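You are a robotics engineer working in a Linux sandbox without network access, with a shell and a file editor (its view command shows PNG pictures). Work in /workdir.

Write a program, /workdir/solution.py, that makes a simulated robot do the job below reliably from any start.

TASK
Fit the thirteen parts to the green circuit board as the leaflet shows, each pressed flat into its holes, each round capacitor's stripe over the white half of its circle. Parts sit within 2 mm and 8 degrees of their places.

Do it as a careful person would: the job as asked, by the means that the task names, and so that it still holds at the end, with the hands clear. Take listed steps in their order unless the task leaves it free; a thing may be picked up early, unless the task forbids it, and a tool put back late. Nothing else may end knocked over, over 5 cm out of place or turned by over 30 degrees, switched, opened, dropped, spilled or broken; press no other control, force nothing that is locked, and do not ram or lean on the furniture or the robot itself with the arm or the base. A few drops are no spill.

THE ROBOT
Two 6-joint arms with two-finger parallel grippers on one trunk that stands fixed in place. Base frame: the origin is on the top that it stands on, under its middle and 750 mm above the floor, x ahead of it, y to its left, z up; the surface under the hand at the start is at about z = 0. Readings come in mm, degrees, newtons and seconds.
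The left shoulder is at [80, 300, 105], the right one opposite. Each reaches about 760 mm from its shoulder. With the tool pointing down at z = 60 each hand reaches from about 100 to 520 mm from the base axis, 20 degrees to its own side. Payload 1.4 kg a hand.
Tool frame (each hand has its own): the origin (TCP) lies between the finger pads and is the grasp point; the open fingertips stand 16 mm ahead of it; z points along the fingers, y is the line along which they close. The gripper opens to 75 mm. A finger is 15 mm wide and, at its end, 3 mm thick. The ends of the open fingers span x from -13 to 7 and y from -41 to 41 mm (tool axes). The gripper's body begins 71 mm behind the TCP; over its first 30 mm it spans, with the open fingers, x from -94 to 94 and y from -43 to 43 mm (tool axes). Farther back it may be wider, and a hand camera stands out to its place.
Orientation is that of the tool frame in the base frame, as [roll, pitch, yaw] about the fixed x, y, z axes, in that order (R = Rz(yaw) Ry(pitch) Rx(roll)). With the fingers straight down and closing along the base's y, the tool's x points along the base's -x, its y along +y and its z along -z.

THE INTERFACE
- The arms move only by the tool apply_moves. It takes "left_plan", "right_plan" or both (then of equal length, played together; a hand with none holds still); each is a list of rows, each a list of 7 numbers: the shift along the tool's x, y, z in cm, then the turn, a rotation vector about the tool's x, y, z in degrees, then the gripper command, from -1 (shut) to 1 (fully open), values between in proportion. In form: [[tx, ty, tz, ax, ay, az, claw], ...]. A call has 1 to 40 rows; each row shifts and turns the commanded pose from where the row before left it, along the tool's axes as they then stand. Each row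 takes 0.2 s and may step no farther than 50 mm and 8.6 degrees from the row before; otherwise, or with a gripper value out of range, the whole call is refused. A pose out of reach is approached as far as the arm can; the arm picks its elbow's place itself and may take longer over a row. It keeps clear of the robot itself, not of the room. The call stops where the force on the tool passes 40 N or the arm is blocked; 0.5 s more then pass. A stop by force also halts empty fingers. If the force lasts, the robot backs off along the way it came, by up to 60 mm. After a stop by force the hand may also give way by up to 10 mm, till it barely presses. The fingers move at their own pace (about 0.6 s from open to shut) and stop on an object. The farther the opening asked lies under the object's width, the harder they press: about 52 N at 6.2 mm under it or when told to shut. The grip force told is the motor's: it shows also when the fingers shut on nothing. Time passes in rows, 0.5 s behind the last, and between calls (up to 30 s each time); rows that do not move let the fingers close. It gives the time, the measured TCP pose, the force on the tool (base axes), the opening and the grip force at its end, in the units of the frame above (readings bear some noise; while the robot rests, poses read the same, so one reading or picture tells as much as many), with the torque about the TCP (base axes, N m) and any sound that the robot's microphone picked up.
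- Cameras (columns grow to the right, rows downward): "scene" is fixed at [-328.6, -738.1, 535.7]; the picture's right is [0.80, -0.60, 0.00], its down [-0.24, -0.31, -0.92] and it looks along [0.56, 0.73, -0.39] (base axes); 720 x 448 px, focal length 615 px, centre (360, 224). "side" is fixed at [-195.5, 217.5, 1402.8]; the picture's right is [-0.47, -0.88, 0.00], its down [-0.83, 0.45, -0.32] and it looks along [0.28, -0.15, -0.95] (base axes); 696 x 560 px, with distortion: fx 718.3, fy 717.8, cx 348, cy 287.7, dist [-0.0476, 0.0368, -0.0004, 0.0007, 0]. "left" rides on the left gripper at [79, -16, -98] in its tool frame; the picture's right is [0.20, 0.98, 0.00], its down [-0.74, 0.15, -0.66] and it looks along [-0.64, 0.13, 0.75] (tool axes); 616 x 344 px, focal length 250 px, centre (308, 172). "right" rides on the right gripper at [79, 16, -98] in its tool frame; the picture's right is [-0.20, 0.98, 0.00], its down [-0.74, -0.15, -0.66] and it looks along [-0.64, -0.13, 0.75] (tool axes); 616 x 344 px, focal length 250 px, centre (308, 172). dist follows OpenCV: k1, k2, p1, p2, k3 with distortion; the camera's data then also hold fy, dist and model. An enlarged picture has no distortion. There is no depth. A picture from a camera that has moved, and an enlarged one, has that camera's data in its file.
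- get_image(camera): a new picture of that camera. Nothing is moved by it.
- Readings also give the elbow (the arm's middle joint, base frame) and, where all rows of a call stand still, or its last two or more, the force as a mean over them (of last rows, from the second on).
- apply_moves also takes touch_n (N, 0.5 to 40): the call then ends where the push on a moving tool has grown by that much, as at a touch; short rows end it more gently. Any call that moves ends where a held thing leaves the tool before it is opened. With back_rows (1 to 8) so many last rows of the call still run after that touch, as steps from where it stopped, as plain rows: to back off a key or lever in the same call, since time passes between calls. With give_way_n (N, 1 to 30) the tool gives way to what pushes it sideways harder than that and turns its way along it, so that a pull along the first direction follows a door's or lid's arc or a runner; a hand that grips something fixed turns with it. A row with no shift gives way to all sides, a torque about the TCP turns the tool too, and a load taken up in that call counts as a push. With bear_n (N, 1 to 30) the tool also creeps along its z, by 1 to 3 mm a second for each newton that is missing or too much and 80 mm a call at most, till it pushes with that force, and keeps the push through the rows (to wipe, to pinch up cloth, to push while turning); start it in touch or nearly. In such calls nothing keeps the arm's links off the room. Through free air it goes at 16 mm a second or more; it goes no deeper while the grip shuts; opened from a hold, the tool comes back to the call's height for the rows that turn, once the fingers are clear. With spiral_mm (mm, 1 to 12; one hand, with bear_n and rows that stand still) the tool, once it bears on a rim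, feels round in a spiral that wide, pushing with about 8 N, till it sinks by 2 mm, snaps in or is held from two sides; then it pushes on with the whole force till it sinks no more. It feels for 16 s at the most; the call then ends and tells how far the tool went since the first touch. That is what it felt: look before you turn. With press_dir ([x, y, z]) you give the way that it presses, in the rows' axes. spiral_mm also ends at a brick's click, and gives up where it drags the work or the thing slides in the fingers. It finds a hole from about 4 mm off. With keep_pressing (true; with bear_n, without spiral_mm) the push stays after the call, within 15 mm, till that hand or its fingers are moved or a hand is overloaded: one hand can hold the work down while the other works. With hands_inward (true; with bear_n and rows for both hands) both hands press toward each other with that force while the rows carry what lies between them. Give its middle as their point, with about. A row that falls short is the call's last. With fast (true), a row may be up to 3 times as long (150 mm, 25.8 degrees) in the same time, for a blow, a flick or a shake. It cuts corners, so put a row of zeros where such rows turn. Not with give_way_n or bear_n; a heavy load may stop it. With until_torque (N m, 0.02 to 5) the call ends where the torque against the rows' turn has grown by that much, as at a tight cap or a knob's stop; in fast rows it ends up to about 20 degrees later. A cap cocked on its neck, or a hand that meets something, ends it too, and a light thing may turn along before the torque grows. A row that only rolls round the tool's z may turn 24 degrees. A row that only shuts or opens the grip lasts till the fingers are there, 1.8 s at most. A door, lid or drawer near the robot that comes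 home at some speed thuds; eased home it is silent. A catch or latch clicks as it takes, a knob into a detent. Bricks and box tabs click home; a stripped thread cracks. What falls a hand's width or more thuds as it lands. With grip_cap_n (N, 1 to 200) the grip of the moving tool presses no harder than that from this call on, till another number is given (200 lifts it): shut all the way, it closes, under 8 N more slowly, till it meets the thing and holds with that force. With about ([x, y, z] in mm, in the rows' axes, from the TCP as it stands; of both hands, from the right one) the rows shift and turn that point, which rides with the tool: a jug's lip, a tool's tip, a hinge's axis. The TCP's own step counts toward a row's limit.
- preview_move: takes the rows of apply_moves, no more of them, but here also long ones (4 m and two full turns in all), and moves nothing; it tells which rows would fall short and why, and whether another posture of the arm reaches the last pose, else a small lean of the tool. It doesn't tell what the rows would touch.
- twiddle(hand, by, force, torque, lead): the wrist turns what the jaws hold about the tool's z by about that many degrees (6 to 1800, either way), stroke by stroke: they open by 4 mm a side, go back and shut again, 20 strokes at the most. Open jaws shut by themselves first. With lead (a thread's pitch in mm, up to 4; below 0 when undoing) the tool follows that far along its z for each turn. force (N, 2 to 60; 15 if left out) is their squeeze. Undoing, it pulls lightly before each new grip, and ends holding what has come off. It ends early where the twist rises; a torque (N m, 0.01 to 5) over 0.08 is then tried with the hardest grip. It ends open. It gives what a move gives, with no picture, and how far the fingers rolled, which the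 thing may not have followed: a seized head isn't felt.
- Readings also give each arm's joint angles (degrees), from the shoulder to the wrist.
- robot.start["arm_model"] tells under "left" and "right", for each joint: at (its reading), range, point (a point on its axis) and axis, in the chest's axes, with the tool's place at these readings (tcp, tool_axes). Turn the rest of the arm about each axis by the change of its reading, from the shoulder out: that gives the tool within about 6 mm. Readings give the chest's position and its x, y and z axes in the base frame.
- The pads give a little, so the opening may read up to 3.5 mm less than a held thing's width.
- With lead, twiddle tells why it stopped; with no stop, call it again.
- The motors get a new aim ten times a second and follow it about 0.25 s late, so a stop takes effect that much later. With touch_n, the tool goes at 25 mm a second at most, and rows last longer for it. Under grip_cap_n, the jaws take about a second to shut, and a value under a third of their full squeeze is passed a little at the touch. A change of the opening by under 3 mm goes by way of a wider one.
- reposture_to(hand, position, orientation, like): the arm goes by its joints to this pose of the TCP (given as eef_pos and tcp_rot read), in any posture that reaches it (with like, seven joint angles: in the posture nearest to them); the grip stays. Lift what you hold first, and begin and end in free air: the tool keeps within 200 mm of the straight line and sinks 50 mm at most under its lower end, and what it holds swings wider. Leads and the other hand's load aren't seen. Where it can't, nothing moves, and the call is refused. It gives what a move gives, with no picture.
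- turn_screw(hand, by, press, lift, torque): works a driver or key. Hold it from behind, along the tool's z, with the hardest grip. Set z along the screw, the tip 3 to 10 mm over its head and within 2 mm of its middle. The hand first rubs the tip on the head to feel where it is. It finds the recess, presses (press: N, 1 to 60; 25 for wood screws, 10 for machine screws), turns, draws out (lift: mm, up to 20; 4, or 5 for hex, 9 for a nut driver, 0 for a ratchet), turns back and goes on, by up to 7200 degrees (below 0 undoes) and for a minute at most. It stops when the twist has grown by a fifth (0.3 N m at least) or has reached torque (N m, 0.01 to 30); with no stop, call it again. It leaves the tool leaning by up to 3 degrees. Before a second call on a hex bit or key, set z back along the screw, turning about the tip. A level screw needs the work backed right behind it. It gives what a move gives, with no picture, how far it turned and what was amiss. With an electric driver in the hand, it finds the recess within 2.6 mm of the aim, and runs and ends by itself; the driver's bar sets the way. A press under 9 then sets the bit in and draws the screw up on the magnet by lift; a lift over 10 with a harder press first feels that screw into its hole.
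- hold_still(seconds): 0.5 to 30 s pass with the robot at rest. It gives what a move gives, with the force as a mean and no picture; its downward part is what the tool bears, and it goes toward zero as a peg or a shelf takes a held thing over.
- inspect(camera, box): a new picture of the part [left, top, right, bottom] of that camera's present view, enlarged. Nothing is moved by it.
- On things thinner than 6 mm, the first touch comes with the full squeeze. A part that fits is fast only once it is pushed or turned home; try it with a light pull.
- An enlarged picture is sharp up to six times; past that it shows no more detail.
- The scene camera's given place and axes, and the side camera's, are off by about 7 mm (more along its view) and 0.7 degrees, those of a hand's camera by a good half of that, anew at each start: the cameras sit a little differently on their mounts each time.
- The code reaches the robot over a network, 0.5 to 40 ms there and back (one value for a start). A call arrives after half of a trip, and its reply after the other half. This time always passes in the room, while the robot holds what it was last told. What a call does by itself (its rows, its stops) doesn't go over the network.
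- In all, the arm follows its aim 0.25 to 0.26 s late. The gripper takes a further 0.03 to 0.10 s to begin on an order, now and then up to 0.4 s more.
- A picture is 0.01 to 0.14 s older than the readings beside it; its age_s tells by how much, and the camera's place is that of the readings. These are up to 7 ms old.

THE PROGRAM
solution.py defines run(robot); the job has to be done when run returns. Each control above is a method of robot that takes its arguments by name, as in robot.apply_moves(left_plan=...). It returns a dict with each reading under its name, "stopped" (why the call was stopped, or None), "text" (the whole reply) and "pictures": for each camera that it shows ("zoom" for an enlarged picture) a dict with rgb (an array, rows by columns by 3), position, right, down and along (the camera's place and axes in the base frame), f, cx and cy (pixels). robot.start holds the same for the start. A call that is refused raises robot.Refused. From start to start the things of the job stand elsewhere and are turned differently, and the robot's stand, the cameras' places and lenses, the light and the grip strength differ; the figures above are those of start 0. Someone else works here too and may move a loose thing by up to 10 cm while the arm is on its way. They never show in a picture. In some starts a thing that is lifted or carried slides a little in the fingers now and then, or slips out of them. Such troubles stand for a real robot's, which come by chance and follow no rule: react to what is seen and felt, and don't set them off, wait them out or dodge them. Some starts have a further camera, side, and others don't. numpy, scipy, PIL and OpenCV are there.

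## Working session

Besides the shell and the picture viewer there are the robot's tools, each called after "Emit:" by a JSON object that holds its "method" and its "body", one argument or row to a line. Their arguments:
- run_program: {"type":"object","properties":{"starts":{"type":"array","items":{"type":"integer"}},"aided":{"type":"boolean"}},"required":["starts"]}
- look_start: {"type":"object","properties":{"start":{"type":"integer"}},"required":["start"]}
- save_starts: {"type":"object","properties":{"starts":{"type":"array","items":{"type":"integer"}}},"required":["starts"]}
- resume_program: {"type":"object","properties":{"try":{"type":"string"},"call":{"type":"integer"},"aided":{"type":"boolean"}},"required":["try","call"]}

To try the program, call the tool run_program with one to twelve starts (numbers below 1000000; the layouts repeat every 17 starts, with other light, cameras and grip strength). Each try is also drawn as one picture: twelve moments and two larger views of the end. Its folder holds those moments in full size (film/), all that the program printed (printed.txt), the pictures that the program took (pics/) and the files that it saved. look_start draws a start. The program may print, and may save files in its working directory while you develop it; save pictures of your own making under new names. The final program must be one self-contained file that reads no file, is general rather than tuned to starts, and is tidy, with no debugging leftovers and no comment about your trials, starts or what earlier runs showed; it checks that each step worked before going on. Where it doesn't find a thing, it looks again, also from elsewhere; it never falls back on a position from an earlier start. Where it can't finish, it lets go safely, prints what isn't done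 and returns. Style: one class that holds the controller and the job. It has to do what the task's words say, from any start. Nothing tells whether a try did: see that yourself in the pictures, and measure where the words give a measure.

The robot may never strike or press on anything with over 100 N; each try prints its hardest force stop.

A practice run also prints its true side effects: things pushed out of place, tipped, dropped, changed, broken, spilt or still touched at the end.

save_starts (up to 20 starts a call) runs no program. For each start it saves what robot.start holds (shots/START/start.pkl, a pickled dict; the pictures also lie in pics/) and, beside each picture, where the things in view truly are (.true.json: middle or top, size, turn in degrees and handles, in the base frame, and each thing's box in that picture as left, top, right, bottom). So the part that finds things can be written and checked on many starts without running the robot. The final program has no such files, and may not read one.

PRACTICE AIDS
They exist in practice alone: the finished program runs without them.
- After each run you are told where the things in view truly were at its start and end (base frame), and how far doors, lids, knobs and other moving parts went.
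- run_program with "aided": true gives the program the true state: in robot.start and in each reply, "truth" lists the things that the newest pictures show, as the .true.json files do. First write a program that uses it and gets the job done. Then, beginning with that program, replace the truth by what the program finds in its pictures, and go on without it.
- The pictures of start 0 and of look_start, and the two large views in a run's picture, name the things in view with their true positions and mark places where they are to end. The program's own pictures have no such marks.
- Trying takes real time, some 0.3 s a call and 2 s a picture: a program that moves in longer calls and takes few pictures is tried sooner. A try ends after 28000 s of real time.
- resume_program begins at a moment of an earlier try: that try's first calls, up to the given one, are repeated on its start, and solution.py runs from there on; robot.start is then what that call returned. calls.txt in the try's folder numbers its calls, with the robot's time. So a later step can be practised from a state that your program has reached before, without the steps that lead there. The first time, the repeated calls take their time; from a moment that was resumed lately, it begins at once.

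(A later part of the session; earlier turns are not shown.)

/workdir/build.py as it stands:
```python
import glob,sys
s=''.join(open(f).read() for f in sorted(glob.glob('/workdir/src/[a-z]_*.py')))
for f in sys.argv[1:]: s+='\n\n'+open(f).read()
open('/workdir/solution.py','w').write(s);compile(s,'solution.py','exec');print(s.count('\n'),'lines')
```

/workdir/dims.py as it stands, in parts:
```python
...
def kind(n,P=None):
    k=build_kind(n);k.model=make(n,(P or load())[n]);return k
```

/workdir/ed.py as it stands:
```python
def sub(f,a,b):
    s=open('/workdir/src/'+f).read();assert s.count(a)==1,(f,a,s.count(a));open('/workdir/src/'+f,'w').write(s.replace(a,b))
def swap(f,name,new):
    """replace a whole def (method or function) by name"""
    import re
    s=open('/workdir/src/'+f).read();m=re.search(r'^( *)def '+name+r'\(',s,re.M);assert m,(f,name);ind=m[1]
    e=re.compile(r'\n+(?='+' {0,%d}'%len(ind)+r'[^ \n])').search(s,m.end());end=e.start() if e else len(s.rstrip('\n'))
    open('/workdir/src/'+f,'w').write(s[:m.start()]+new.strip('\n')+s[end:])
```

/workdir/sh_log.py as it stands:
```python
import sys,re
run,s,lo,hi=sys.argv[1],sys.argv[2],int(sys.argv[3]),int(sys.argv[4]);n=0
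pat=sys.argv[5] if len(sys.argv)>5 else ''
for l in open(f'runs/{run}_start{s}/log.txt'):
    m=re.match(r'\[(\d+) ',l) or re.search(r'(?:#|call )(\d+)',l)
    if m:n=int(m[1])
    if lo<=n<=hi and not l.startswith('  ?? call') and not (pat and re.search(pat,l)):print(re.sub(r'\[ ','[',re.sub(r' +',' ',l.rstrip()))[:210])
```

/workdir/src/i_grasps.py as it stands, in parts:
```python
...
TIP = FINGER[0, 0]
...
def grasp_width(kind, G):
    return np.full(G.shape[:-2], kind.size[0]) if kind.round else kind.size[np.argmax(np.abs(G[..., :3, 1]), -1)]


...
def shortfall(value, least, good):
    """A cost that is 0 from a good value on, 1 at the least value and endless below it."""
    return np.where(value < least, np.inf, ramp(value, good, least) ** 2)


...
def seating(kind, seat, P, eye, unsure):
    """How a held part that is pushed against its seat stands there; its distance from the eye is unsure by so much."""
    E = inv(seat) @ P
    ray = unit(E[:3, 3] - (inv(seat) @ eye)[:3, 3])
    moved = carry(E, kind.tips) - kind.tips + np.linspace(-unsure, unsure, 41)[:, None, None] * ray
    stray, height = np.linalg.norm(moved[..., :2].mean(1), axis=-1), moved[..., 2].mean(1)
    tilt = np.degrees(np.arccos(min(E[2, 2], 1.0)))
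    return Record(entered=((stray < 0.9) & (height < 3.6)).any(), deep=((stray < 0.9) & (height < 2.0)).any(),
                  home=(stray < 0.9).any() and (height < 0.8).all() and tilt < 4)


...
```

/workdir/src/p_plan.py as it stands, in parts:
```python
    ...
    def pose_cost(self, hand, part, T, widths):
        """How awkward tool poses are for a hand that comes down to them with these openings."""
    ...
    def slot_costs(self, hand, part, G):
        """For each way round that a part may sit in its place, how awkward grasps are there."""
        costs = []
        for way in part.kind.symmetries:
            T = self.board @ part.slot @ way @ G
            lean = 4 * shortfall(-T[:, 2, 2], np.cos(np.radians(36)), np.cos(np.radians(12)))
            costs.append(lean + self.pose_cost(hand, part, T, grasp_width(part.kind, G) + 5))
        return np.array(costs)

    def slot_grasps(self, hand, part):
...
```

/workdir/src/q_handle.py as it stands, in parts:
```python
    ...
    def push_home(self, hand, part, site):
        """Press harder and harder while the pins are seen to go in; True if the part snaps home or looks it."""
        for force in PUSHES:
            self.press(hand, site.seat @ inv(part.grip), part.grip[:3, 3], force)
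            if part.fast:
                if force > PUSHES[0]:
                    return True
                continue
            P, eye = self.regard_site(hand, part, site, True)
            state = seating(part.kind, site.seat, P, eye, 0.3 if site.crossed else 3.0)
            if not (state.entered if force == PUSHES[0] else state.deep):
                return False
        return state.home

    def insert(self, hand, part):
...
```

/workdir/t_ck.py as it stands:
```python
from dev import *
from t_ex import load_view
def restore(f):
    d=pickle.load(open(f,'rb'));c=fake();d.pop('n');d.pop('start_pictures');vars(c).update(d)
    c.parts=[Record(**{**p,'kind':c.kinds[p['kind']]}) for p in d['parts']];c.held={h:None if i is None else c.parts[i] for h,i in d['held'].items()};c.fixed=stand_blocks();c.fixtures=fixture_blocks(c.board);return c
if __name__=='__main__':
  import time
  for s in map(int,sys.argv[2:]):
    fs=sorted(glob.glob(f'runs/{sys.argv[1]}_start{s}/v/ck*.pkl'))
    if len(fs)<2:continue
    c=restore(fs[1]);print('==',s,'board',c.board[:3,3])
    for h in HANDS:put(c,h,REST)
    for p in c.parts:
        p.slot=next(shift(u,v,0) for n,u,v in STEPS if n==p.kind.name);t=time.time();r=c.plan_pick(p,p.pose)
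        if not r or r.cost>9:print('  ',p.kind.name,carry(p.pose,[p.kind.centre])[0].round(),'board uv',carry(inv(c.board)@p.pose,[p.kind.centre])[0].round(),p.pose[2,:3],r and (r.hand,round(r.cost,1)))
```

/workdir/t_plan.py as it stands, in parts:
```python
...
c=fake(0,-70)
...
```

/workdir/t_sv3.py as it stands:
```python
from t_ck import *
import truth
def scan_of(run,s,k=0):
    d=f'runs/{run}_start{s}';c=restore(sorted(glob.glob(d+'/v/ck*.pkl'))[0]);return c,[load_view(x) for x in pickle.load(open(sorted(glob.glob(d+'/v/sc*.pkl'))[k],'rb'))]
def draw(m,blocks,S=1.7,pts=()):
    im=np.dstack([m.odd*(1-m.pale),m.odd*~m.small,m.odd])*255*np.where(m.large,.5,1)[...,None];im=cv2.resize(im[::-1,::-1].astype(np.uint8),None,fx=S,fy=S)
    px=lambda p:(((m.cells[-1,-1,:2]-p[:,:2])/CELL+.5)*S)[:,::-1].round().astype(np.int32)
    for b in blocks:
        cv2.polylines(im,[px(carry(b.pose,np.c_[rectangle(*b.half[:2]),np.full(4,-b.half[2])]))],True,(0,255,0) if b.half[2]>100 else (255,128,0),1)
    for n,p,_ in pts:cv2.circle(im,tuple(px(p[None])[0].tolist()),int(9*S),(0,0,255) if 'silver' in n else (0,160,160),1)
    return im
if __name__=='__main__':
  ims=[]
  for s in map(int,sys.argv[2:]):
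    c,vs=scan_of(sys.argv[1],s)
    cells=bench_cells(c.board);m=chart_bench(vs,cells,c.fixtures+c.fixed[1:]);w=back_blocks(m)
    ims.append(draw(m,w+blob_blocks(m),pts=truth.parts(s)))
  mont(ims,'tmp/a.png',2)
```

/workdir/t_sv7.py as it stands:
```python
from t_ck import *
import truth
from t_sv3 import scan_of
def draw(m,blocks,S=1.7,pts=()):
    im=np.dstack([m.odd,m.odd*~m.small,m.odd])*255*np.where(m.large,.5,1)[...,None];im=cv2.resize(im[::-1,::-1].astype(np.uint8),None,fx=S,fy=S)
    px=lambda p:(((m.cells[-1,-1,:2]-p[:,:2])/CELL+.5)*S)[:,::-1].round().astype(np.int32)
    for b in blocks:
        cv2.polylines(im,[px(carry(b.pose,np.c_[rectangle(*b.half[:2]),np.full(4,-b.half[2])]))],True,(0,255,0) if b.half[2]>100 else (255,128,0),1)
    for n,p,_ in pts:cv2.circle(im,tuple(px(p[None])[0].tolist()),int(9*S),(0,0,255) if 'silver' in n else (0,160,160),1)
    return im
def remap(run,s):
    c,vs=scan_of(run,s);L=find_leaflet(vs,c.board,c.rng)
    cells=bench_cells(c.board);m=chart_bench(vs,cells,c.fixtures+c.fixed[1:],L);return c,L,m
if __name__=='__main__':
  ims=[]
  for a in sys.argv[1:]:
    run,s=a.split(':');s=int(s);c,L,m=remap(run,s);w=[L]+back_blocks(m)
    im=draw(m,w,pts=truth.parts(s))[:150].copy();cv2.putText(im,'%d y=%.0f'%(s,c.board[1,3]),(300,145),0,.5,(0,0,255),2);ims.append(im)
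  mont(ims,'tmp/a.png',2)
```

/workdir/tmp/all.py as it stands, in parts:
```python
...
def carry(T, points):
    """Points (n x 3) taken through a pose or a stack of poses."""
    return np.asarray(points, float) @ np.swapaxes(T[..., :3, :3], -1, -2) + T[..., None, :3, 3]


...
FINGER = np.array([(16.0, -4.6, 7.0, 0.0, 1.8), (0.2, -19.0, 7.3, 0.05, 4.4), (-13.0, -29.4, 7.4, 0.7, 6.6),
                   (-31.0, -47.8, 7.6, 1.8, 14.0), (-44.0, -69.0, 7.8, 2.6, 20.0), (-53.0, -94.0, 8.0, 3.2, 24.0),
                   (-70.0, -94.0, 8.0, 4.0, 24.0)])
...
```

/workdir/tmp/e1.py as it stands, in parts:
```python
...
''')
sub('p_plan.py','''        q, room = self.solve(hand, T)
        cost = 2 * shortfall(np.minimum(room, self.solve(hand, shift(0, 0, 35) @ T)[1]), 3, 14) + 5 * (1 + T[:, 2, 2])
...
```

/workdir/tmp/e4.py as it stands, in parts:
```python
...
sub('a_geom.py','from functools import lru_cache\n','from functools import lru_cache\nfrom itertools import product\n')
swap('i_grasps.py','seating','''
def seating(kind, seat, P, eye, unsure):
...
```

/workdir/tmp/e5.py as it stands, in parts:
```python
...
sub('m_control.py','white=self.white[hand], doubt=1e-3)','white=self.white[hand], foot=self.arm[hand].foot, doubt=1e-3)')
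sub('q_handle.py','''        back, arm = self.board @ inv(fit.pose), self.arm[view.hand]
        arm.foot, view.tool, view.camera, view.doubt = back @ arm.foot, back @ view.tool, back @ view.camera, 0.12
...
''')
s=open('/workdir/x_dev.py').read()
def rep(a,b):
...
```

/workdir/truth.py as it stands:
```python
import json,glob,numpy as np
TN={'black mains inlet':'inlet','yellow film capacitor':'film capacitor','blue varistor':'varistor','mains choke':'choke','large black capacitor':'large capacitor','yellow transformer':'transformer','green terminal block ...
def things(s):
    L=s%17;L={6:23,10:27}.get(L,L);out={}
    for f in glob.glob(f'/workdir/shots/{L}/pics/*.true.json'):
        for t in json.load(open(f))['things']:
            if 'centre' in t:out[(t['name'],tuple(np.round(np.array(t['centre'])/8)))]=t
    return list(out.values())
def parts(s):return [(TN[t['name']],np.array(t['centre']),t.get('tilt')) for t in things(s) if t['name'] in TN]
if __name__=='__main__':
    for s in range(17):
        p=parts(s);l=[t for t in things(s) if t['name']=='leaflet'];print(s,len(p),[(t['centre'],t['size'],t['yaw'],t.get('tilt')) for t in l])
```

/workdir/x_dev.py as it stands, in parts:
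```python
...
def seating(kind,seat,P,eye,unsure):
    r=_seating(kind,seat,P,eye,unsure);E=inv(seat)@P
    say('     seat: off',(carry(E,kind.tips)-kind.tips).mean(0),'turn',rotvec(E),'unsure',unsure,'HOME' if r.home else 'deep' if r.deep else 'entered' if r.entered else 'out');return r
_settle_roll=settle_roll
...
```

```bash
cd /workdir && export OMP_NUM_THREADS=1 && python3 - <<'E'
import truth,numpy as np,json,glob
for s in range(17):
    p=truth.parts(s)
    odd=[(n,c.round().astype(int).tolist()) for n,c,t in p if c[0]>385 or c[0]<110 or abs(c[1])>620]
    print(s,len(p),odd)
print({t['name'] for t in truth.things(13)})
for t in truth.things(13):
    if t['name'] not in truth.TN: print(t)
E
python3 - <<'E'
from ed import *
sub('i_grasps.py','''    tilt = np.degrees(np.arccos(min(E[2, 2], 1.0)))
    return Record(entered=((stray < 0.9) & (height < 3.6)).any(), deep=((stray < 0.9) & (height < 2.0)).any(),
                  home=(stray < 0.9).any() and (height < 0.8).all() and tilt < 4)
''','''    deep = ((stray < 0.9) & (height < 2.0)).any() or ((height < 1.5).all() and stray.min() < 2.2)
    return Record(entered=deep or ((stray < 0.9) & (height < 3.6)).any(), deep=deep)
''')
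sub('q_handle.py','''                return False
        return state.home
''','''                return False
        return True
''')
s=open('/workdir/x_dev.py').read().replace("'HOME' if r.home else ","");open('/workdir/x_dev.py','w').write(s)
E
```

```text
0 13 [('inlet', [102, 91, 8]), ('film capacitor', [99, 155, 5]), ('small capacitor', [412, -289, 6]), ('small capacitor', [421, -360, 6])]
1 13 [('black heat sink', [403, -250, 7]), ('small capacitor', [106, -6, 6])]
2 13 [('transformer', [70, 483, 17]), ('small capacitor', [103, -79, 6])]
3 13 []
4 13 [('inlet', [82, 627, 8]), ('film capacitor', [320, 818, 5]), ('varistor', [145, 747, 4]), ('choke', [301, 786, 12]), ('large capacitor', [87, 781, 18]), ('transformer', [339, 633, 27]), ('terminal', [427, 49, 6]), ('small capacitor', [436, 191, 6])]
5 13 [('black heat sink', [386, -147, 11])]
6 13 [('film capacitor', [36, 73, 5]), ('large capacitor', [101, -48, 18]), ('small capacitor', [431, -313, 6])]
7 13 [('inlet', [88, -13, 8]), ('varistor', [38, 166, 4]), ('terminal', [7, -160, 6]), ('small capacitor', [481, -214, 6])]
8 11 [('inlet', [137, 632, 8]), ('film capacitor', [208, 751, 5]), ('transformer', [313, 697, 17]), ('coil', [495, 7, 7]), ('small capacitor', [448, 80, 6]), ('small capacitor', [22, 99, 6])]
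9 13 [('inlet', [79, 103, 8])]
10 13 [('coil', [104, 65, 7]), ('small capacitor', [62, 96, 6]), ('small capacitor', [411, -91, 6])]
11 13 [('coil', [68, -39, 7])]
12 13 [('large capacitor', [26, 166, 18]), ('coil', [392, -247, 7]), ('small capacitor', [397, -317, 6]), ('small capacitor', [100, -161, 6])]
13 13 [('film capacitor', [419, 213, 5]), ('transformer', [105, 83, 17]), ('terminal', [92, -110, 6]), ('small capacitor', [430, -292, 6]), ('small capacitor', [98, -170, 6])]
14 13 [('film capacitor', [52, 99, 5]), ('varistor', [435, 61, 4]), ('transformer', [76, -108, 17])]
15 13 [('black heat sink', [426, -286, 7]), ('terminal', [495, -226, 6])]
16 13 [('inlet', [99, 682, 8]), ('film capacitor', [295, 766, 14]), ('varistor', [201, 784, 4]), ('choke', [35, 740, 14]), ('large capacitor', [258, 839, 18]), ('coil', [408, 159, 7]), ('small capacitor', [418, 46, 6]), ('small capacitor', [42, 157, 6])]
{'copper rod coil', 'small spares box', 'silver heat sink', 'black mains inlet', 'large black capacitor', 'yellow transformer', 'black heat sink', 'blue varistor', 'yellow film capacitor', 'mains choke', 'green terminal block', 'small green capacitor'}
{'name': 'small spares box', 'centre': [448.0, 285.0, 51.0], 'size': [58.0, 86.0, 34.0], 'yaw': -90.0, 'tilt': 0, 'foot_top_z': [34.0, 68.0], 'box': [247, 109, 345, 233]}
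{'name': 'small spares box', 'centre': [445.0, 349.0, 51.0], 'size': [58.0, 86.0, 34.0], 'yaw': -91.0, 'tilt': 0, 'foot_top_z': [34.0, 68.0], 'box': [322, 122, 440, 240]}
{'name': 'small spares box', 'centre': [445.0, 285.0, 17.0], 'size': [58.0, 86.0, 34.0], 'yaw': -92.0, 'tilt': 0, 'foot_top_z': [0.0, 34.0], 'box': [266, 88, 343, 128]}
```

```bash
cd /workdir && echo '{"troubles":8,"step_limit":700,"limit":1500,"only":["inlet","film capacitor","coil"],"80":{"tamp":1,"only":["inlet","small capacitor"]}}' > opt.json && python3 build.py x_dev.py
```

```text
3020 lines
```

Emit:
{"method": "run_program", "body": {
  "starts": [80,181],
  "aided": true
}}

```text
start 80: the program ran to its end; ended at 868 s after 683 calls; force stops 0; side effects: none; picture: runs/031_start80/film.png
truly, at the start (base frame, mm): black mains inlet middle [170.0, 122.0, 8.0], turned 178.0 degrees; yellow film capacitor middle [173.0, 40.0, 5.0], turned 93.0 degrees; blue varistor middle [184.0, 430.0, 4.0], turned -115.0 degrees; mains choke middle [136.0, -38.0, 14.0], turned 25.0 degrees; large black capacitor middle [26.0, 166.0, 18.0], turned -123.0 degrees; silver heat sink middle [305.0, 420.0, 7.0], turned -60.0 degrees; yellow transformer middle [121.0, 190.0, 17.0], turned 51.0 degrees; black heat sink middle [111.0, 74.0, 7.0], turned -7.0 degrees; green terminal block middle [199.0, -62.0, 9.0], turned -67.0 degrees; copper rod coil middle [392.0, -247.0, 7.0], turned -125.0 degrees; small green capacitor middle [188.0, -177.0, 25.0], turned -37.0 degrees; small green capacitor middle [397.0, -317.0, 6.0], turned -179.0 degrees; small green capacitor middle [100.0, -161.0, 6.0], turned -93.0 degrees; small spares box middle [448.0, 335.0, 51.0], turned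 -90.0 degrees; small spares box middle [445.0, 335.0, 17.0], turned -92.0 degrees; small spares box middle [445.0, 399.0, 51.0], turned -91.0 degrees
truly, at the end (base frame, mm): black mains inlet middle [251.0, 128.0, 27.0], turned -90.0 degrees; yellow film capacitor middle [173.0, 40.0, 5.0], turned 93.0 degrees; blue varistor middle [184.0, 430.0, 4.0], turned -115.0 degrees; mains choke middle [136.0, -38.0, 14.0], turned 25.0 degrees; large black capacitor middle [26.0, 166.0, 18.0], turned -123.0 degrees; silver heat sink middle [305.0, 420.0, 7.0], turned -60.0 degrees; yellow transformer middle [121.0, 190.0, 17.0], turned 51.0 degrees; black heat sink middle [111.0, 74.0, 7.0], turned -7.0 degrees; green terminal block middle [199.0, -62.0, 9.0], turned -67.0 degrees; copper rod coil middle [392.0, -247.0, 7.0], turned -125.0 degrees; small green capacitor middle [269.0, -31.0, 32.0], turned -90.0 degrees; small green capacitor middle [241.0, -60.0, 32.0], turned -90.0 degrees; small green capacitor middle [241.0, -31.0, 32.0], turned -90.0 degrees; yellow-label adapter lead middle [249.0, -481.0, 4.0]; red-label wall adapter middle [346.0, -589.0, 13.0], turned -87.0 degrees; yellow-label wall adapter middle [346.0, -454.0, 13.0], turned -94.0 degrees
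Not fitted: terminal, varistor, film capacitor, coil, choke, transformer, large capacitor, silver heat sink, black heat sink

start 181: the program ran to its end; ended at 775 s after 656 calls; force stops 0; side effects: none; picture: runs/031_start181/film.png
truly, at the start (base frame, mm): black mains inlet middle [238.0, 512.0, 8.0], turned 37.0 degrees; yellow film capacitor middle [129.0, 125.0, 5.0], turned 91.0 degrees; blue varistor middle [368.0, 233.0, 4.0], turned -146.0 degrees; mains choke middle [233.0, 273.0, 12.0], turned 71.0 degrees; large black capacitor middle [331.0, 473.0, 18.0], turned 170.0 degrees; silver heat sink middle [369.0, 282.0, 10.0], turned -71.0 degrees; yellow transformer middle [362.0, 71.0, 17.0], turned 94.0 degrees; black heat sink middle [279.0, -20.0, 14.0], turned 180.0 degrees; green terminal block middle [233.0, -278.0, 6.0], turned -54.0 degrees; copper rod coil middle [68.0, -39.0, 7.0], turned -122.0 degrees; small green capacitor middle [257.0, -115.0, 20.0], turned -171.0 degrees; small green capacitor middle [168.0, 168.0, 6.0], turned -160.0 degrees; small green capacitor middle [112.0, -212.0, 6.0], turned -71.0 degrees; yellow-label wall adapter middle [346.0, -354.0, 13.0], turned -94.0 degrees; leaflet middle [507.0, 176.0, 133.0], turned -89.0 degrees; small spares box middle [448.0, 435.0, 51.0], turned -90.0 degrees
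truly, at the end (base frame, mm): black mains inlet middle [251.0, 228.0, 27.0], turned -88.0 degrees; yellow film capacitor middle [297.0, 224.0, 29.0], turned 91.0 degrees; blue varistor middle [368.0, 233.0, 4.0], turned -146.0 degrees; mains choke middle [233.0, 273.0, 12.0], turned 71.0 degrees; large black capacitor middle [331.0, 473.0, 18.0], turned 170.0 degrees; silver heat sink middle [369.0, 282.0, 10.0], turned -71.0 degrees; yellow transformer middle [362.0, 71.0, 17.0], turned 94.0 degrees; black heat sink middle [279.0, -20.0, 14.0], turned 180.0 degrees; green terminal block middle [233.0, -278.0, 6.0], turned -54.0 degrees; copper rod coil middle [269.0, 40.0, 31.0], turned 90.0 degrees; small green capacitor middle [257.0, -115.0, 20.0], turned -171.0 degrees; small green capacitor middle [168.0, 168.0, 6.0], turned -160.0 degrees; small green capacitor middle [112.0, -212.0, 6.0], turned -71.0 degrees; red-label wall adapter middle [346.0, -489.0, 13.0], turned -87.0 degrees; yellow-label adapter lead middle [249.0, -381.0, 4.0]; small spares box middle [445.0, 499.0, 51.0], turned -91.0 degrees
Not fitted: terminal, varistor, choke, small capacitor, small capacitor, small capacitor, transformer, large capacitor, silver heat sink, black heat sink
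```

```bash
cd /workdir && python3 t_sum.py 031 && grep -h -A6 "tamp" runs/031_start80/log.txt | cut -c1-200 | head -60; grep -h "MEASURED\|TROUBLE" runs/031_start*/log.txt | cut -c1-200
```

```text
80 end rss 255 868s cpu 66 | inlet@141:PI.**mTm small@394:PWsI.**mTm small@467:PHsI.**mTm small@563:PHsI.**mTmm
181 end rss 243 776s cpu 70 | inlet@141:PI.....mT**m film@494:PHI.**m coil@558:PHsI.**m
[378 424s cpu 45] tamp inlet
       land [-0.09 -0.65 -0.23 -0.1  -0.18  0.33] room 2 F [0.0, -1.1, 1.4]
  trail call 385 left [ 0.1  -2.84 -2.14  1.92 -3.09 -0.1 ] q [ 31.66   5.23 116.17  60.82  89.56  59.73]
    press 14.0 kin [ 0.09 -0.34  0.36] [-0.03 -0.41 -0.26] F [0.6, 0.1, 14.4]
[387 436s cpu 45] measure
   MEASURED inlet [ 0.02  0.2  -0.04  0.84 -0.45 -0.34]
[394 441s cpu 45] done inlet
--
[451 565s cpu 50] tamp small capacitor
     #454 board right [ 0.61 -1.13  0.43 -0.02 -0.15  0.13] sup 0.81 len 916 dist 182
       land [-0.99 -0.27 -1.21  0.16  0.02  0.03] room 3 F [3.7, 2.1, 0.8]
  trail call 458 right [-0.01 -3.61 -2.53  0.63 -4.01 -0.09] q [45.45 17.94 97.53 63.89 91.5  77.64]
    press 14.0 kin [0.32 0.58 0.95] [ 0.29 -0.16  0.07] F [1.3, 0.8, 13.7]
[460 580s cpu 50] measure
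     roll #467 [-0.01 -0.    0.  ] sup 0.71 col 0.36 slides [ 0.    0.02 -0.01 -0.02]
--
[547 698s cpu 57] tamp small capacitor
       land [ 0.78  0.51  2.   -0.12 -0.07  0.04] room -0 F [0.8, -0.4, 0.3]
  trail call 554 right [ 0.01 -3.52 -2.07  2.55  2.38  0.14] q [ 62.89  18.88  95.81  64.91  90.8  -52.92]
    press 14.0 kin [-1.6  -1.12  0.19] [-0.01  0.28 -0.06] F [0.1, -0.8, 14.0]
[556 713s cpu 57] measure
     roll #563 [ 0.01 -0.01 -0.01] sup 0.65 col 0.43 slides [-0.01  0.06 -0.05 -0.04]
   MEASURED small capacitor [ 0.27 -0.06  0.01 -0.02 -0.48  1.55]
--
[633 815s cpu 63] tamp small capacitor
       land [-0.46  0.28  0.84 -0.06 -0.15  0.17] room 1 F [0.5, -0.7, 0.8]
  trail call 640 right [ 0.11 -3.19 -2.29  2.27  2.3   0.24] q [ 60.33  14.   102.2   62.79  90.82 -50.98]
    press 14.0 kin [-1.3   1.64  0.46] [0.41 0.05 0.01] F [-0.3, -1.3, 13.4]
[642 829s cpu 63] measure
     roll #649 [-0.   -0.08 -9.63] sup 0.55 col 0.43 slides [-0.    0.01 -0.02 -0.01]
   MEASURED small capacitor [ 0.14 -0.1  -0.36 -0.03 -0.51 -9.91]
   MEASURED inlet [ 0.08 -0.33  0.83 -0.85 -0.5   0.45]
   MEASURED inlet [ 0.    0.06 -0.08  0.3  -0.36  1.22]
   MEASURED film capacitor [ 0.16  0.08 -0.06 -0.01 -0.5   0.51]
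   MEASURED coil [ 0.01  0.03  0.28 -0.03  0.13  0.  ]
   MEASURED inlet [ 0.11  0.05 -0.05 -0.   -0.77  1.  ]
   MEASURED film capacitor [-0.02 -0.12 -0.27  0.2  -0.26  0.66]
   MEASURED coil [ 0.15  0.05  0.11  0.02 -0.09 -0.  ]
   MEASURED inlet [ 0.03 -0.06 -0.03 -0.14 -0.48  0.04]
   MEASURED inlet [ 0.02  0.2  -0.04  0.84 -0.45 -0.34]
   MEASURED small capacitor [ 0.14 -0.09 -0.06 -0.17 -0.21  0.64]
   MEASURED small capacitor [ 0.11 -0.09 -0.14 -0.17 -0.06  0.3 ]
   MEASURED small capacitor [ 0.12 -0.04  0.   -0.   -0.12  0.58]
   MEASURED small capacitor [ 0.27 -0.06  0.01 -0.02 -0.48  1.55]
   MEASURED small capacitor [ 0.11 -0.01 -0.07  0.12 -0.2  -0.29]
   MEASURED small capacitor [ 0.14 -0.1  -0.36 -0.03 -0.51 -9.91]
   MEASURED small capacitor [ 0.28  0.01  0.05  0.14 -0.46  0.98]
   MEASURED inlet [ 0.1   0.13 -0.19  0.58 -0.51 -0.04]
   MEASURED small capacitor [ 0.08 -0.09 -0.21  0.13 -0.01 -0.08]
   MEASURED small capacitor [ 0.14 -0.02 -0.34  0.13 -0.12  0.12]
   MEASURED small capacitor [ 0.12 -0.01  0.01  0.29 -0.    0.66]
```

```bash
cd /workdir; python3 sh_log.py 031 181 370 495 'land|trail|#\d+ fit|#\d+ board' | head -70
```

```text
 across depth -2.00 side 0.10 turn [0.32 -1.26 0.14]
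 across depth 0.11 side 0.09 turn [0.29 0.17 0.22]
 line_up calls 6 miss 0.52 way 4.5 bias [-0.04 0.14 -0.02 -0.14 0.14 -0.07]
 press 5.0 kin [0.1 -1.12 1.34] [1.13 0.01 0.35] F [1.3, -3.1, 6.6]
 across depth -0.51 side 0.14 turn [0.83 0.15 0.45]
 seat: off [-1.21 -0.05 1.38] turn [0.34 3.77 0.23] unsure 0.3 out
 across depth 0.45 side 0.12 turn [0.73 -0.99 0.24]
 across depth -0.09 side 0.06 turn [0.03 -0.09 0.04]
 across depth -0.01 side 0.10 turn [0.1 -1.13 0.15]
 line_up calls 16 miss 0.40 way 5.2 bias [-0.12 0.12 -0.09 -0.09 -0.06 -0.07]
 press 5.0 kin [-0.1 -0.86 1.03] [-0.44 0.36 0.38] F [1.4, -0.1, 5.3]
 across depth -0.52 side 0.16 turn [0.78 0.23 0.44]
 seat: off [-1.44 -0.05 1.44] turn [-0.45 5.14 0.33] unsure 0.3 out
 across depth 0.45 side 0.13 turn [0.4 -0.78 0.05]
 across depth 0.27 side 0.27 turn [1.3 -0.43 0.2 ]
 line_up calls 10 miss 0.20 way 4.2 bias [-0.25 0.28 -0.07 -0.09 0.18 -0.13]
 press 5.0 kin [0.25 -1.83 1.52] [-0.31 0.41 -0.24] F [2.2, -1.9, 6.3]
 across depth -0.73 side 0.09 turn [0.47 0.24 0.25]
 seat: off [-1.57 0.06 1.45] turn [-0.4 5.84 0.12] unsure 0.3 out
 across depth 0.78 side 0.07 turn [0.33 -0.69 0.08]
 across depth -0.22 side 0.17 turn [0.86 -0.48 0.24]
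 line_up calls 10 miss 0.41 way 5.0 bias [-0.13 -0.18 0.07 0.12 0.13 -0.22]
 press 5.0 kin [0.3 -1.47 1.86] [-0.32 0.14 -0.16] F [-0.7, 0.0, 6.6]
 across depth -0.45 side 0.03 turn [0. -0.02 -0.01]
 seat: off [-1.46 0.06 1.31] turn [-0.07 5.41 -0.14] unsure 0.3 out
 across depth 0.60 side 0.08 turn [0.16 -0.99 0.09]
 across depth -0.13 side 0.10 turn [-0.27 -1.28 0.03]
 line_up calls 6 miss 0.73 way 4.1 bias [0.09 -0.17 0.22 -0.1 0.06 0.06]
 press 5.0 kin [-0.53 -0.85 1.76] [0.04 -0.21 0.07] F [0.2, -0.7, 1.6]
 across depth 0.08 side 0.02 turn [0.04 0.22 0.02]
 seat: off [0.26 0.09 1.83] turn [0.47 1.45 0.01] unsure 0.3 deep
 press 14.0 kin [-0.21 -1.45 1. ] [1.07 -0.28 0.37] F [-1.3, -2.8, 16.2]
 across depth -0.60 side 0.10 turn [0.47 0.09 0.25]
 seat: off [-1.37 0.06 1.19] turn [0.3 5.31 0.16] unsure 0.3 deep
 press 23.0 kin [-0.76 0.28 0.82] [1.22 -0.19 0.44] F [-0.6, -2.8, 23.7]
 across depth 0.14 side 0.04 turn [0.08 -0.31 0.06]
 seat: off [-0.45 0.15 1.28] turn [0.53 -0.87 0.1 ] unsure 0.3 deep
[469 529s cpu 55] measure
 MEASURED inlet [0.08 -0.33 0.83 -0.85 -0.5 0.45]
[478 540s cpu 56] tamp inlet
 !! call 485 heard snap
 press 14.0 kin [0.39 0.45 1.33] [0.04 -0.11 0.12] F [-0.7, 0.2, 14.9]
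[487 552s cpu 56] measure
 MEASURED inlet [0. 0.06 -0.08 0.3 -0.36 1.22]
[494 557s cpu 56] done inlet
[494 557s cpu 56] ========= film capacitor
 plan right cost 3.7 at [133. 127. 5.] up [-1. -0. -0.01] tip [2.6 0. 5.9] lean 9 open 40
[494 557s cpu 57] pick
```

```bash
cd /workdir && python3 sh_log.py 031 181 355 470 'land|trail' | head -90; grep -n "inlet" src/c_parts.py; sed -n 1,60p src/c_parts.py
```

```text
 #355 fit [-0.05 0.37 0.48 -2.99 0.39 -1.63] sup 0.58 col 0.89 len 246 swell -0.8
 grasp opening 23.2 of 24.0 force 50
 #360 fit [-0.56 0.21 -0.54 -0.55 0.18 0.14] sup 0.70 col 0.91 len 167 swell 0.1
[360 423s cpu 48] insert left tip [-3.1 -0.2 3.2] z [-0.17 -0.01 -0.98]
 #364 fit [0.02 0.36 -0.04 -1. 0.54 0.48] sup 0.53 col 0.69 len 166 swell 0.1
 #366 fit [-0.01 0.36 -0.05 -1.18 -0.28 0.25] sup 0.54 col 0.74 len 167 swell -0.2
 lookouts 70 [0.58 0.58 0.57]
 #370 fit [0.03 0.41 -0.03 -1.27 -0.09 0.22] sup 0.52 col 0.75 len 167 swell -0.2
 #371 fit [-0.77 -1.55 -0.84 -1.28 2.15 -0.33] sup 0.51 col -0.20 len 197 swell -0.0
 across depth -2.00 side 0.10 turn [0.32 -1.26 0.14]
 #376 fit [0.07 0.07 0.09 -0.84 1.58 0.14] sup 0.52 col 0.81 len 177 swell -1.8
 #377 fit [-0.06 0.12 0.01 -2.24 0.31 -2.05] sup 0.54 col -0.27 len 198 swell -0.1
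 across depth 0.11 side 0.09 turn [0.29 0.17 0.22]
 line_up calls 6 miss 0.52 way 4.5 bias [-0.04 0.14 -0.02 -0.14 0.14 -0.07]
 press 5.0 kin [0.1 -1.12 1.34] [1.13 0.01 0.35] F [1.3, -3.1, 6.6]
 #380 fit [0.35 0.04 0.22 -0.61 2.48 0.32] sup 0.53 col 0.80 len 182 swell 0.7
 #381 fit [-0.09 -0.65 -0.36 1.92 -0.46 0.04] sup 0.51 col -0.65 len 146 swell 0.8
 across depth -0.51 side 0.14 turn [0.83 0.15 0.45]
 seat: off [-1.21 -0.05 1.38] turn [0.34 3.77 0.23] unsure 0.3 out
 #385 fit [-0.4 0.03 -0.24 -0.79 -3.38 0.11] sup 0.50 col 0.71 len 178 swell -1.8
 #386 fit [0.36 0.25 0.28 -0.86 1.59 -0.65] sup 0.55 col 0.14 len 198 swell -0.2
 across depth 0.45 side 0.12 turn [0.73 -0.99 0.24]
 #391 fit [0.06 0.15 0.06 -1.09 1.33 0.15] sup 0.50 col 0.81 len 176 swell -1.4
 #392 fit [-0.13 -0.06 -0.04 -1.97 0.37 -1.31] sup 0.53 col -0.33 len 196 swell -0.3
 across depth -0.09 side 0.06 turn [0.03 -0.09 0.04]
 #401 fit [-0.01 0.09 0.03 -0.91 0.1 0.11] sup 0.52 col 0.79 len 177 swell -1.7
 #402 fit [0.05 -0.06 0.09 -1.63 1.07 -0.79] sup 0.57 col -0.16 len 196 swell -0.5
 across depth -0.01 side 0.10 turn [0.1 -1.13 0.15]
 line_up calls 16 miss 0.40 way 5.2 bias [-0.12 0.12 -0.09 -0.09 -0.06 -0.07]
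 press 5.0 kin [-0.1 -0.86 1.03] [-0.44 0.36 0.38] F [1.4, -0.1, 5.3]
 #405 fit [0.57 -0.03 0.37 -0.09 5.26 0.38] sup 0.54 col 0.78 len 187 swell 1.5
 #406 fit [-0.05 -0.54 -0.34 1.22 -0.34 -0.47] sup 0.52 col -0.78 len 144 swell 1.0
 across depth -0.52 side 0.16 turn [0.78 0.23 0.44]
 seat: off [-1.44 -0.05 1.44] turn [-0.45 5.14 0.33] unsure 0.3 out
 #410 fit [-0.57 -0.02 -0.35 -0.65 -5.03 -0.12] sup 0.53 col 0.65 len 179 swell -1.7
 #411 fit [0.38 0.27 0.23 -0.85 1.41 -0.34] sup 0.49 col 0.09 len 211 swell 0.1
 across depth 0.45 side 0.13 turn [0.4 -0.78 0.05]
 #420 fit [-0.16 -0.23 -0.11 0.5 0.32 0.37] sup 0.49 col 0.78 len 177 swell 1.4
 #421 fit [0.29 0.09 0.16 -0.3 0.62 -1.8 ] sup 0.53 col -0.34 len 197 swell 0.1
 across depth 0.27 side 0.27 turn [1.3 -0.43 0.2 ]
 line_up calls 10 miss 0.20 way 4.2 bias [-0.25 0.28 -0.07 -0.09 0.18 -0.13]
 press 5.0 kin [0.25 -1.83 1.52] [-0.31 0.41 -0.24] F [2.2, -1.9, 6.3]
 #424 fit [0.79 0.07 0.5 -0.4 5.94 -0.08] sup 0.60 col 0.79 len 187 swell 1.5
 #424 board left [-1.16 0.08 0.04 -0.07 0. 0.1 ] sup 0.72 len 458 dist 201
 #425 fit [-0.15 -0.65 -0.29 0.52 0.34 -0. ] sup 0.50 col -0.79 len 133 swell 0.1
 across depth -0.73 side 0.09 turn [0.47 0.24 0.25]
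 seat: off [-1.57 0.06 1.45] turn [-0.4 5.84 0.12] unsure 0.3 out
 #430 fit [-0.63 0. -0.39 -0.48 -5.47 0.06] sup 0.50 col 0.67 len 179 swell -1.7
 #431 fit [0.58 0.53 0.37 -0.48 2.02 0.17] sup 0.53 col 0.18 len 212 swell 0.1
 across depth 0.78 side 0.07 turn [0.33 -0.69 0.08]
 #440 fit [-0.11 -0.1 -0.09 0.08 0.63 0.16] sup 0.52 col 0.79 len 175 swell 1.0
 #441 fit [0.1 -0.27 0.07 -0.49 1.22 -0.81] sup 0.55 col -0.33 len 196 swell -0.6
 across depth -0.22 side 0.17 turn [0.86 -0.48 0.24]
 line_up calls 10 miss 0.41 way 5.0 bias [-0.13 -0.18 0.07 0.12 0.13 -0.22]
 press 5.0 kin [0.3 -1.47 1.86] [-0.32 0.14 -0.16] F [-0.7, 0.0, 6.6]
 #444 fit [0.76 0.11 0.49 -0.89 5.73 -0.27] sup 0.58 col 0.78 len 187 swell 0.9
 #444 board left [-1.03 -0.09 -0.16 -0.05 -0.02 0.08] sup 0.71 len 451 dist 202
 #445 fit [-0.12 -0.38 -0.27 0.12 0.01 0.19] sup 0.52 col -0.65 len 137 swell 0.6
 across depth -0.45 side 0.03 turn [0. -0.02 -0.01]
 seat: off [-1.46 0.06 1.31] turn [-0.07 5.41 -0.14] unsure 0.3 out
 #449 fit [-0.6 0.01 -0.38 -0.58 -4.72 0.02] sup 0.50 col 0.65 len 180 swell -1.7
 #450 fit [0.46 0.33 0.34 -0.88 1.64 -0.02] sup 0.54 col 0.10 len 197 swell -0.3
 across depth 0.60 side 0.08 turn [0.16 -0.99 0.09]
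 #455 fit [0.06 0.08 0.06 -0.88 1.53 -0.2 ] sup 0.48 col 0.81 len 175 swell -1.2
 #456 fit [-0.13 -0.01 -0.04 -2.25 0.32 -1.06] sup 0.55 col -0.35 len 196 swell -0.2
 across depth -0.13 side 0.10 turn [-0.27 -1.28 0.03]
 line_up calls 6 miss 0.73 way 4.1 bias [0.09 -0.17 0.22 -0.1 0.06 0.06]
 press 5.0 kin [-0.53 -0.85 1.76] [0.04 -0.21 0.07] F [0.2, -0.7, 1.6]
 #459 fit [0.04 0.06 0.05 -0.76 1.13 -0.3 ] sup 0.52 col 0.81 len 176 swell -1.2
 #460 fit [-0.18 -0.29 -0.22 2.74 -2.32 1.08] sup 0.49 col -0.73 len 138 swell 0.2
 across depth 0.08 side 0.02 turn [0.04 0.22 0.02]
 seat: off [0.26 0.09 1.83] turn [0.47 1.45 0.01] unsure 0.3 deep
 press 14.0 kin [-0.21 -1.45 1. ] [1.07 -0.28 0.37] F [-1.3, -2.8, 16.2]
 #462 fit [0.58 0.04 0.37 -0.3 4.03 -0.11] sup 0.56 col 0.78 len 187 swell 1.4
 #463 fit [-0.11 -0.48 -0.29 0.16 0.24 -0.39] sup 0.49 col -0.61 len 139 swell 0.5
 across depth -0.60 side 0.10 turn [0.47 0.09 0.25]
 seat: off [-1.37 0.06 1.19] turn [0.3 5.31 0.16] unsure 0.3 deep
 press 23.0 kin [-0.76 0.28 0.82] [1.22 -0.19 0.44] F [-0.6, -2.8, 23.7]
 #465 fit [-0.21 0.07 -0.15 -0.96 -1.88 -0.25] sup 0.51 col 0.74 len 187 swell -0.2
 #466 fit [0.31 0.32 0.26 -2.94 2.19 -0.78] sup 0.49 col -0.33 len 196 swell -0.2
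 across depth 0.14 side 0.04 turn [0.08 -0.31 0.06]
 seat: off [-0.45 0.15 1.28] turn [0.53 -0.87 0.1 ] unsure 0.3 deep
[469 529s cpu 55] measure
 MEASURED inlet [0.08 -0.33 0.83 -0.85 -0.5 0.45]
8:         "inlet": ((16, 24, 15), ((5, -4.3), (5, 4.3)), "dark", False),
54:    elif name == "inlet":


# ---------------------------------------------------------------- the parts and the fingers

# For each kind: the size of its body, its pins, the paint that marks it out, and whether it is round.
# A part's origin is the middle of its underside; fitted, its axes are the board's.
KINDS = {"terminal": ((12, 16, 15), ((-2, -3.8), (-2, 3.8)), "green", False),
         "inlet": ((16, 24, 15), ((5, -4.3), (5, 4.3)), "dark", False),
         "varistor": ((8, 18, 20), ((0, -3.8), (0, 3.8)), "blue", False),
         "film capacitor": ((10, 26, 19), ((0, -11), (0, 11)), "yellow", False),
         "coil": ((13.2, 13.2, 22), ((-3, 0), (3, 0)), "copper", True),
         "choke": ((24, 18, 23.5), ((-6.5, -5), (6.5, -5), (-6.5, 5), (6.5, 5)), "copper", False),
         "small capacitor": ((12.6, 12.6, 25), ((-2.5, 0), (2.5, 0)), "green", True),
         "transformer": ((36, 38, 30), ((-8, 15), (8, 15), (-13, -15), (13, -15)), "yellow", False),
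         "large capacitor": ((25, 25, 32), ((-5, 0), (5, 0)), "dark", True),
         "silver heat sink": ((36, 14, 32), ((-14, 1), (14, 1), (0, -4.6)), "metal", False),
         "black heat sink": ((36, 14, 32), ((-14, 1), (14, 1), (0, -4.6)), "dark", False)}
STRIPE = 36.0


def capacitor_model(radius, height, disc, sleeve, stripe, legs):
    """A can with a crimped rim and a bright lid, its stripe toward -x."""
    can = [(radius - 0.55, 2.75), (radius, 3.6), (radius, height - 0.75), (radius - 0.75, height)]
    rim = [(radius - 0.75, 0.0), (radius, 0.75), (radius, 2.0), (radius - 0.55, 2.75)]
    pieces = [piece(lathe(can), sleeve), piece(lathe(rim), sleeve, crease=0.0),
              piece(lathe([(disc, height - 1), (disc, height + 0.15)]), "light", 1.2, 1.2, False)]
    marks = []
    for out in axis_rot(2, [180 - STRIPE, 180 + STRIPE])[:, :, 0]:
        side, lid = out * (radius + 0.1), UP * (height + 0.1)
        marks += [mark(side + 3.8 * UP, side + (height - 0.8) * UP, out), mark(lid + disc * out, lid + (radius - 0.8) * out, UP)]
    model = build_model(pieces + legs, marks)
    x, y, z = model.spots[:, :3].T
    out = np.hypot(x, y)
    model.spots[(x < -out * np.cos(np.radians(STRIPE))) & (out > disc) & (z > 0.2), 7] = PAINTS.index(stripe)
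    return model


def part_model(name):
    """What a kind of part looks like."""
    legs, paint = pins(*KINDS[name][1]), KINDS[name][2]
    if name == "small capacitor":
        return capacitor_model(6.4, 25.2, 4.0, paint, "cream", legs)
    if name == "large capacitor":
        return capacitor_model(12.5, 32.1, 7.8, paint, "light", legs)
    if name == "film capacitor":
        pieces = [piece(bevelled(5.02, 13.05, (0, 19.35), 0.8), paint)]
    elif name == "varistor":
        pieces = [piece(bevelled(4.02, 9.04, (0, 20.35), 0.8), paint)]
    elif name == "terminal":
        pieces = [piece(bevelled(6.04, 8.05, (0, 15.3), 0.8), paint)]
        for y in (-3.83, 3.83):
            pieces += [piece(lathe([(2.5, 14.5), (2.5, 15.6)], (-2, y, 0), sides=12), "metal", 1.2, 1.2, False),
                       piece(corners((5, 6.15), (y - 2.2, y + 2.2), (2.5, 8.1)), "dark", 1.2, 1.2, False)]
    elif name == "inlet":
        pieces = [piece(bevelled((-1, 8.03), 12.05, (0, 15.2), 0.5), paint),
                  piece(bevelled((-8.03, -1), 12.05, (0, 15.2), 0.25), paint),
                  piece(corners((-8.1, -7), 10.1, (3.0, 13.0)), paint, 0.7, 0.7, False)]
        pieces += [piece(corners((3, 8.25), (y - 1.45, y + 1.45), (0, 15.4)), "metal", 1.2, 0.3, False) for y in (-4.3, 4.3)]
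    elif name == "choke":
        pieces = [piece(bevelled(12.03, 9.03, (0, 3.2), 0.3), "dark"), piece(bevelled(12.1, 2.5, (20.5, 23.55), 0.3), "dark")]
```

```bash
cd /workdir && export OMP_NUM_THREADS=1 && python3 - <<'E'
from ed import *
sub('i_grasps.py','((height < 1.5).all() and stray.min() < 2.2)','((height < 2.2).all() and stray.min() < 2.2)')
sub('p_plan.py','''        costs = []
        for way in part.kind.symmetries:
            T = self.board @ part.slot @ way @ G
            lean = 4 * shortfall(-T[:, 2, 2], np.cos(np.radians(36)), np.cos(np.radians(12)))
            costs.append(lean + self.pose_cost(hand, part, T, grasp_width(part.kind, G) + 5))
        return np.array(costs)
''','''        lean = 4 * shortfall(-G[:, 2, 2], np.cos(np.radians(36)), np.cos(np.radians(12)))
        low = 3 * shortfall(carry(G, [[x, 0, TIP] for x in FINGER[0, 1:3]])[..., 2].min(1), 0.3, 5.0)
        return np.array([lean + low + self.pose_cost(hand, part, self.board @ part.slot @ way @ G, grasp_width(part.kind, G) + 5)
                         for way in part.kind.symmetries])
''')
E
python3 build.py x_dev.py; cat dev.py; grep -h "foot_top_z" -r shots/*/pics/*.true.json | head -0; python3 - <<'E'
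import truth
for s in range(17):
    print(s,[(t['name'][:12],[round(x) for x in t['centre']],[round(x) for x in t['size']],t.get('foot_top_z')) for t in truth.things(s) if t['name'] not in truth.TN and 'lead' not in t['name'] and 'adapter' not in t['name']])
E
```

```text
3018 lines
import glob,pickle,sys,os
_s=''.join(open(_f).read() for _f in sorted(glob.glob('/workdir/src/[a-z]_*.py')));open('/workdir/tmp/all.py','w').write(_s);exec(compile(_s,'/workdir/tmp/all.py','exec'))
np.set_printoptions(precision=2,suppress=True,linewidth=200)
from mont import mont
LONG=dict(trafo='transformer',small='small capacitor',large='large capacitor',silver='silver heat sink',black='black heat sink',film='film capacitor')
def mkview(p,C,doubt=1.5): return Record(rgb=p['rgb'],f=p['f'],centre=np.array([p['cx'],p['cy']])-.5,camera=C,doubt=doubt,screens=[],tones=None)
def overlay(model,T,view,slide=(0,0),S=340,pad=1.08,draw=True):
    ctr=carry(T,[model.middle])[0]+view.camera[:3,:2]@np.array(slide,float);C=view.camera;al=unit(ctr-C[:3,3]);r=unit(np.cross(al,UP+[.01,0,0]));R=np.stack([r,np.cross(al,r),al],1)
    f=S/2/(model.radius*pad)*np.linalg.norm(ctr-C[:3,3]);v=Record(camera=pose(R,C[:3,3]),f=f,centre=np.array([S/2-.5]*2))
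    g=np.stack(np.meshgrid(np.arange(S),np.arange(S)),-1);rays=np.dstack([(g-v.centre)/f,np.ones((S,S))])@R.T
    im=sample(view.rgb,project(view,C[:3,3]+rays*100)[0]);im=(255*(im[:,:,::-1]/255.)**.7).astype(np.uint8).copy()
    if draw:
        p,a,w=seen_edges(model,carry(inv(T),[C[:3,3]])[0]);p=carry(T,p)+C[:3,:2]@np.array(slide,float);ok=unscreened(view,p)
        for u,ww in zip(project(v,p[ok])[0],w[ok]): cv2.circle(im,tuple(np.round(u*16).astype(int).tolist()),11,(0,0,255) if ww>.45 else (255,0,255),-1,cv2.LINE_AA,4)
    return im

def fake(k=0,board_y=None):
    class R: start=pickle.load(open(f'/workdir/shots/{k}/start.pkl','rb'))
    c=BoardFitter(R);c.reply=dict(c.reply)
    for h in HANDS:put(c,h,REST)
    if board_y is not None:c.board=pose(rot([0,0,-90]),[275,board_y,22])
    return c
def put(c,h,q):
    T=forward(h,c.motor_joints(h,q));c.reply[h+'_eef_pos']=T[:3,3];c.reply[h+'_tcp_rot']=Rotation.from_matrix(T[:3,:3]).as_euler('xyz',degrees=True);c.aim[h]=T
0 [('small spares', [445, 299, 51], [58, 86, 34], [34.0, 68.0]), ('small spares', [448, 235, 51], [58, 86, 34], [34.0, 68.0]), ('small spares', [451, 363, 51], [58, 86, 34], [34.0, 68.0])]
1 [('small spares', [448, 335, 51], [58, 86, 34], [34.0, 68.0]), ('small spares', [445, 335, 17], [58, 86, 34], [0.0, 34.0]), ('small spares', [445, 399, 51], [58, 86, 34], [34.0, 68.0])]
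2 [('leaflet', [482, 157, 133], [420, 193, 265], [0.0, 265.0]), ('yellow-ring ', [352, -413, 6], [11, 11, 45], [0.0, 11.0])]
3 [('small spares', [448, 435, 51], [58, 86, 34], [34.0, 68.0]), ('yellow-ring ', [352, -413, 6], [11, 11, 45], [0.0, 11.0])]
4 [('yellow-ring ', [352, -113, 6], [11, 11, 45], [0.0, 11.0]), ('burn-in char', [609, -180, 94], [300, 148, 187], [0.0, 187.0])]
5 [('yellow-ring ', [352, -363, 6], [11, 11, 45], [0.0, 11.0]), ('leaflet', [506, 190, 133], [420, 193, 265], [0.0, 265.0])]
6 [('small spares', [445, 299, 51], [58, 86, 34], [34.0, 68.0]), ('small spares', [448, 235, 51], [58, 86, 34], [34.0, 68.0]), ('small spares', [451, 363, 51], [58, 86, 34], [34.0, 68.0])]
7 [('small spares', [448, 335, 51], [58, 86, 34], [34.0, 68.0]), ('small spares', [445, 335, 17], [58, 86, 34], [0.0, 34.0]), ('small spares', [445, 399, 51], [58, 86, 34], [34.0, 68.0])]
8 [('leaflet', [503, 338, 133], [420, 193, 265], [0.0, 265.0]), ('yellow-ring ', [352, -213, 6], [11, 11, 45], [0.0, 11.0]), ('burn-in char', [609, -280, 94], [300, 148, 187], [0.0, 187.0])]
9 [('small spares', [448, 335, 51], [58, 86, 34], [34.0, 68.0]), ('small spares', [445, 335, 17], [58, 86, 34], [0.0, 34.0]), ('small spares', [445, 399, 51], [58, 86, 34], [34.0, 68.0])]
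10 [('leaflet', [505, 226, 133], [420, 193, 265], [0.0, 265.0]), ('yellow-ring ', [352, -363, 6], [11, 11, 45], [0.0, 11.0])]
11 [('leaflet', [507, 176, 133], [420, 193, 265], [0.0, 265.0]), ('small spares', [448, 435, 51], [58, 86, 34], [34.0, 68.0])]
12 [('small spares', [448, 335, 51], [58, 86, 34], [34.0, 68.0]), ('small spares', [445, 335, 17], [58, 86, 34], [0.0, 34.0]), ('small spares', [445, 399, 51], [58, 86, 34], [34.0, 68.0])]
13 [('small spares', [448, 285, 51], [58, 86, 34], [34.0, 68.0]), ('small spares', [445, 349, 51], [58, 86, 34], [34.0, 68.0]), ('small spares', [445, 285, 17], [58, 86, 34], [0.0, 34.0])]
14 [('small spares', [448, 327, 51], [58, 86, 34], [34.0, 68.0]), ('small spares', [451, 263, 51], [58, 86, 34], [34.0, 68.0]), ('small spares', [445, 327, 17], [58, 86, 34], [0.0, 34.0])]
15 [('small spares', [448, 335, 51], [58, 86, 34], [34.0, 68.0]), ('small spares', [445, 335, 17], [58, 86, 34], [0.0, 34.0]), ('small spares', [445, 399, 51], [58, 86, 34], [34.0, 68.0])]
16 [('leaflet', [508, 470, 133], [420, 193, 265], [0.0, 265.0]), ('yellow-ring ', [352, -113, 6], [11, 11, 45], [0.0, 11.0])]
```

```bash
cd /workdir && export OMP_NUM_THREADS=1 && (time python3 t_pl3.py 029:81 029:82 029:83 > tmp/p1.txt) 2>&1 | grep real & cd /workdir; OMP_NUM_THREADS=1 python3 t_pl3.py 029:84 029:176 029:177 029:80 > tmp/p2.txt; wait; cat tmp/p1.txt tmp/p2.txt; python3 t_sv7.py 029:81 029:82 029:83 029:176
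```

```text
real	0m33.141s
== 81 13 board [270.93 -22.36  21.87] leaflet y -26.0 12
   silver heat sink [156. 262.   9.] uv [-284. -115.] [0.44 0.9  0.  ] None drag None
== 82 14 board [ 275.16 -171.31   21.74] leaflet y -195.0 13
   varistor [437.  59.   4.] uv [-231.  161.] [1. 0. 0.] None drag ('left', 14.9, array([13., 15.,  0.]))
== 83 15 board [279.54  30.92  21.69] leaflet y 19.0 13
   terminal [ 502. -223.    4.] uv [256. 221.] [-1.    0.01 -0.01] None drag ('right', 11.3, array([ 15., -13.,   0.]))
   inlet [383. 378.   7.] uv [-346.  106.] [ 1.  0. -0.] None drag ('left', 8.8, array([-9., 49.,  0.]))
== 84 16 board [275.37 429.58  22.  ] leaflet y 469.0 13
   film capacitor [294. 767.  11.] uv [-337.   20.] [ 0.76 -0.28 -0.59] None drag ('left', 18.5, array([20.,  0.,  0.]))
== 176 6 board [268.83 -71.55  22.14] leaflet y -54.0 13
   small capacitor [ 111. -229.    7.] uv [ 157. -158.] [-0.04 -1.    0.01] None drag ('right', 10.5, array([-28.,  75.,   0.]))
   film capacitor [29. 69.  5.] uv [-141. -239.] [-1.    0.   -0.01] None drag None
== 177 7 board [273.95  24.53  21.87] leaflet y 63.0 13
   varistor [ 37. 163.   4.] uv [-137. -238.] [ 1.    0.02 -0.01] None drag ('left', 5.2, array([ 69., -41.,   0.]))
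== 80 12 board [277.6   34.91  21.76] leaflet y 31.0 13
```

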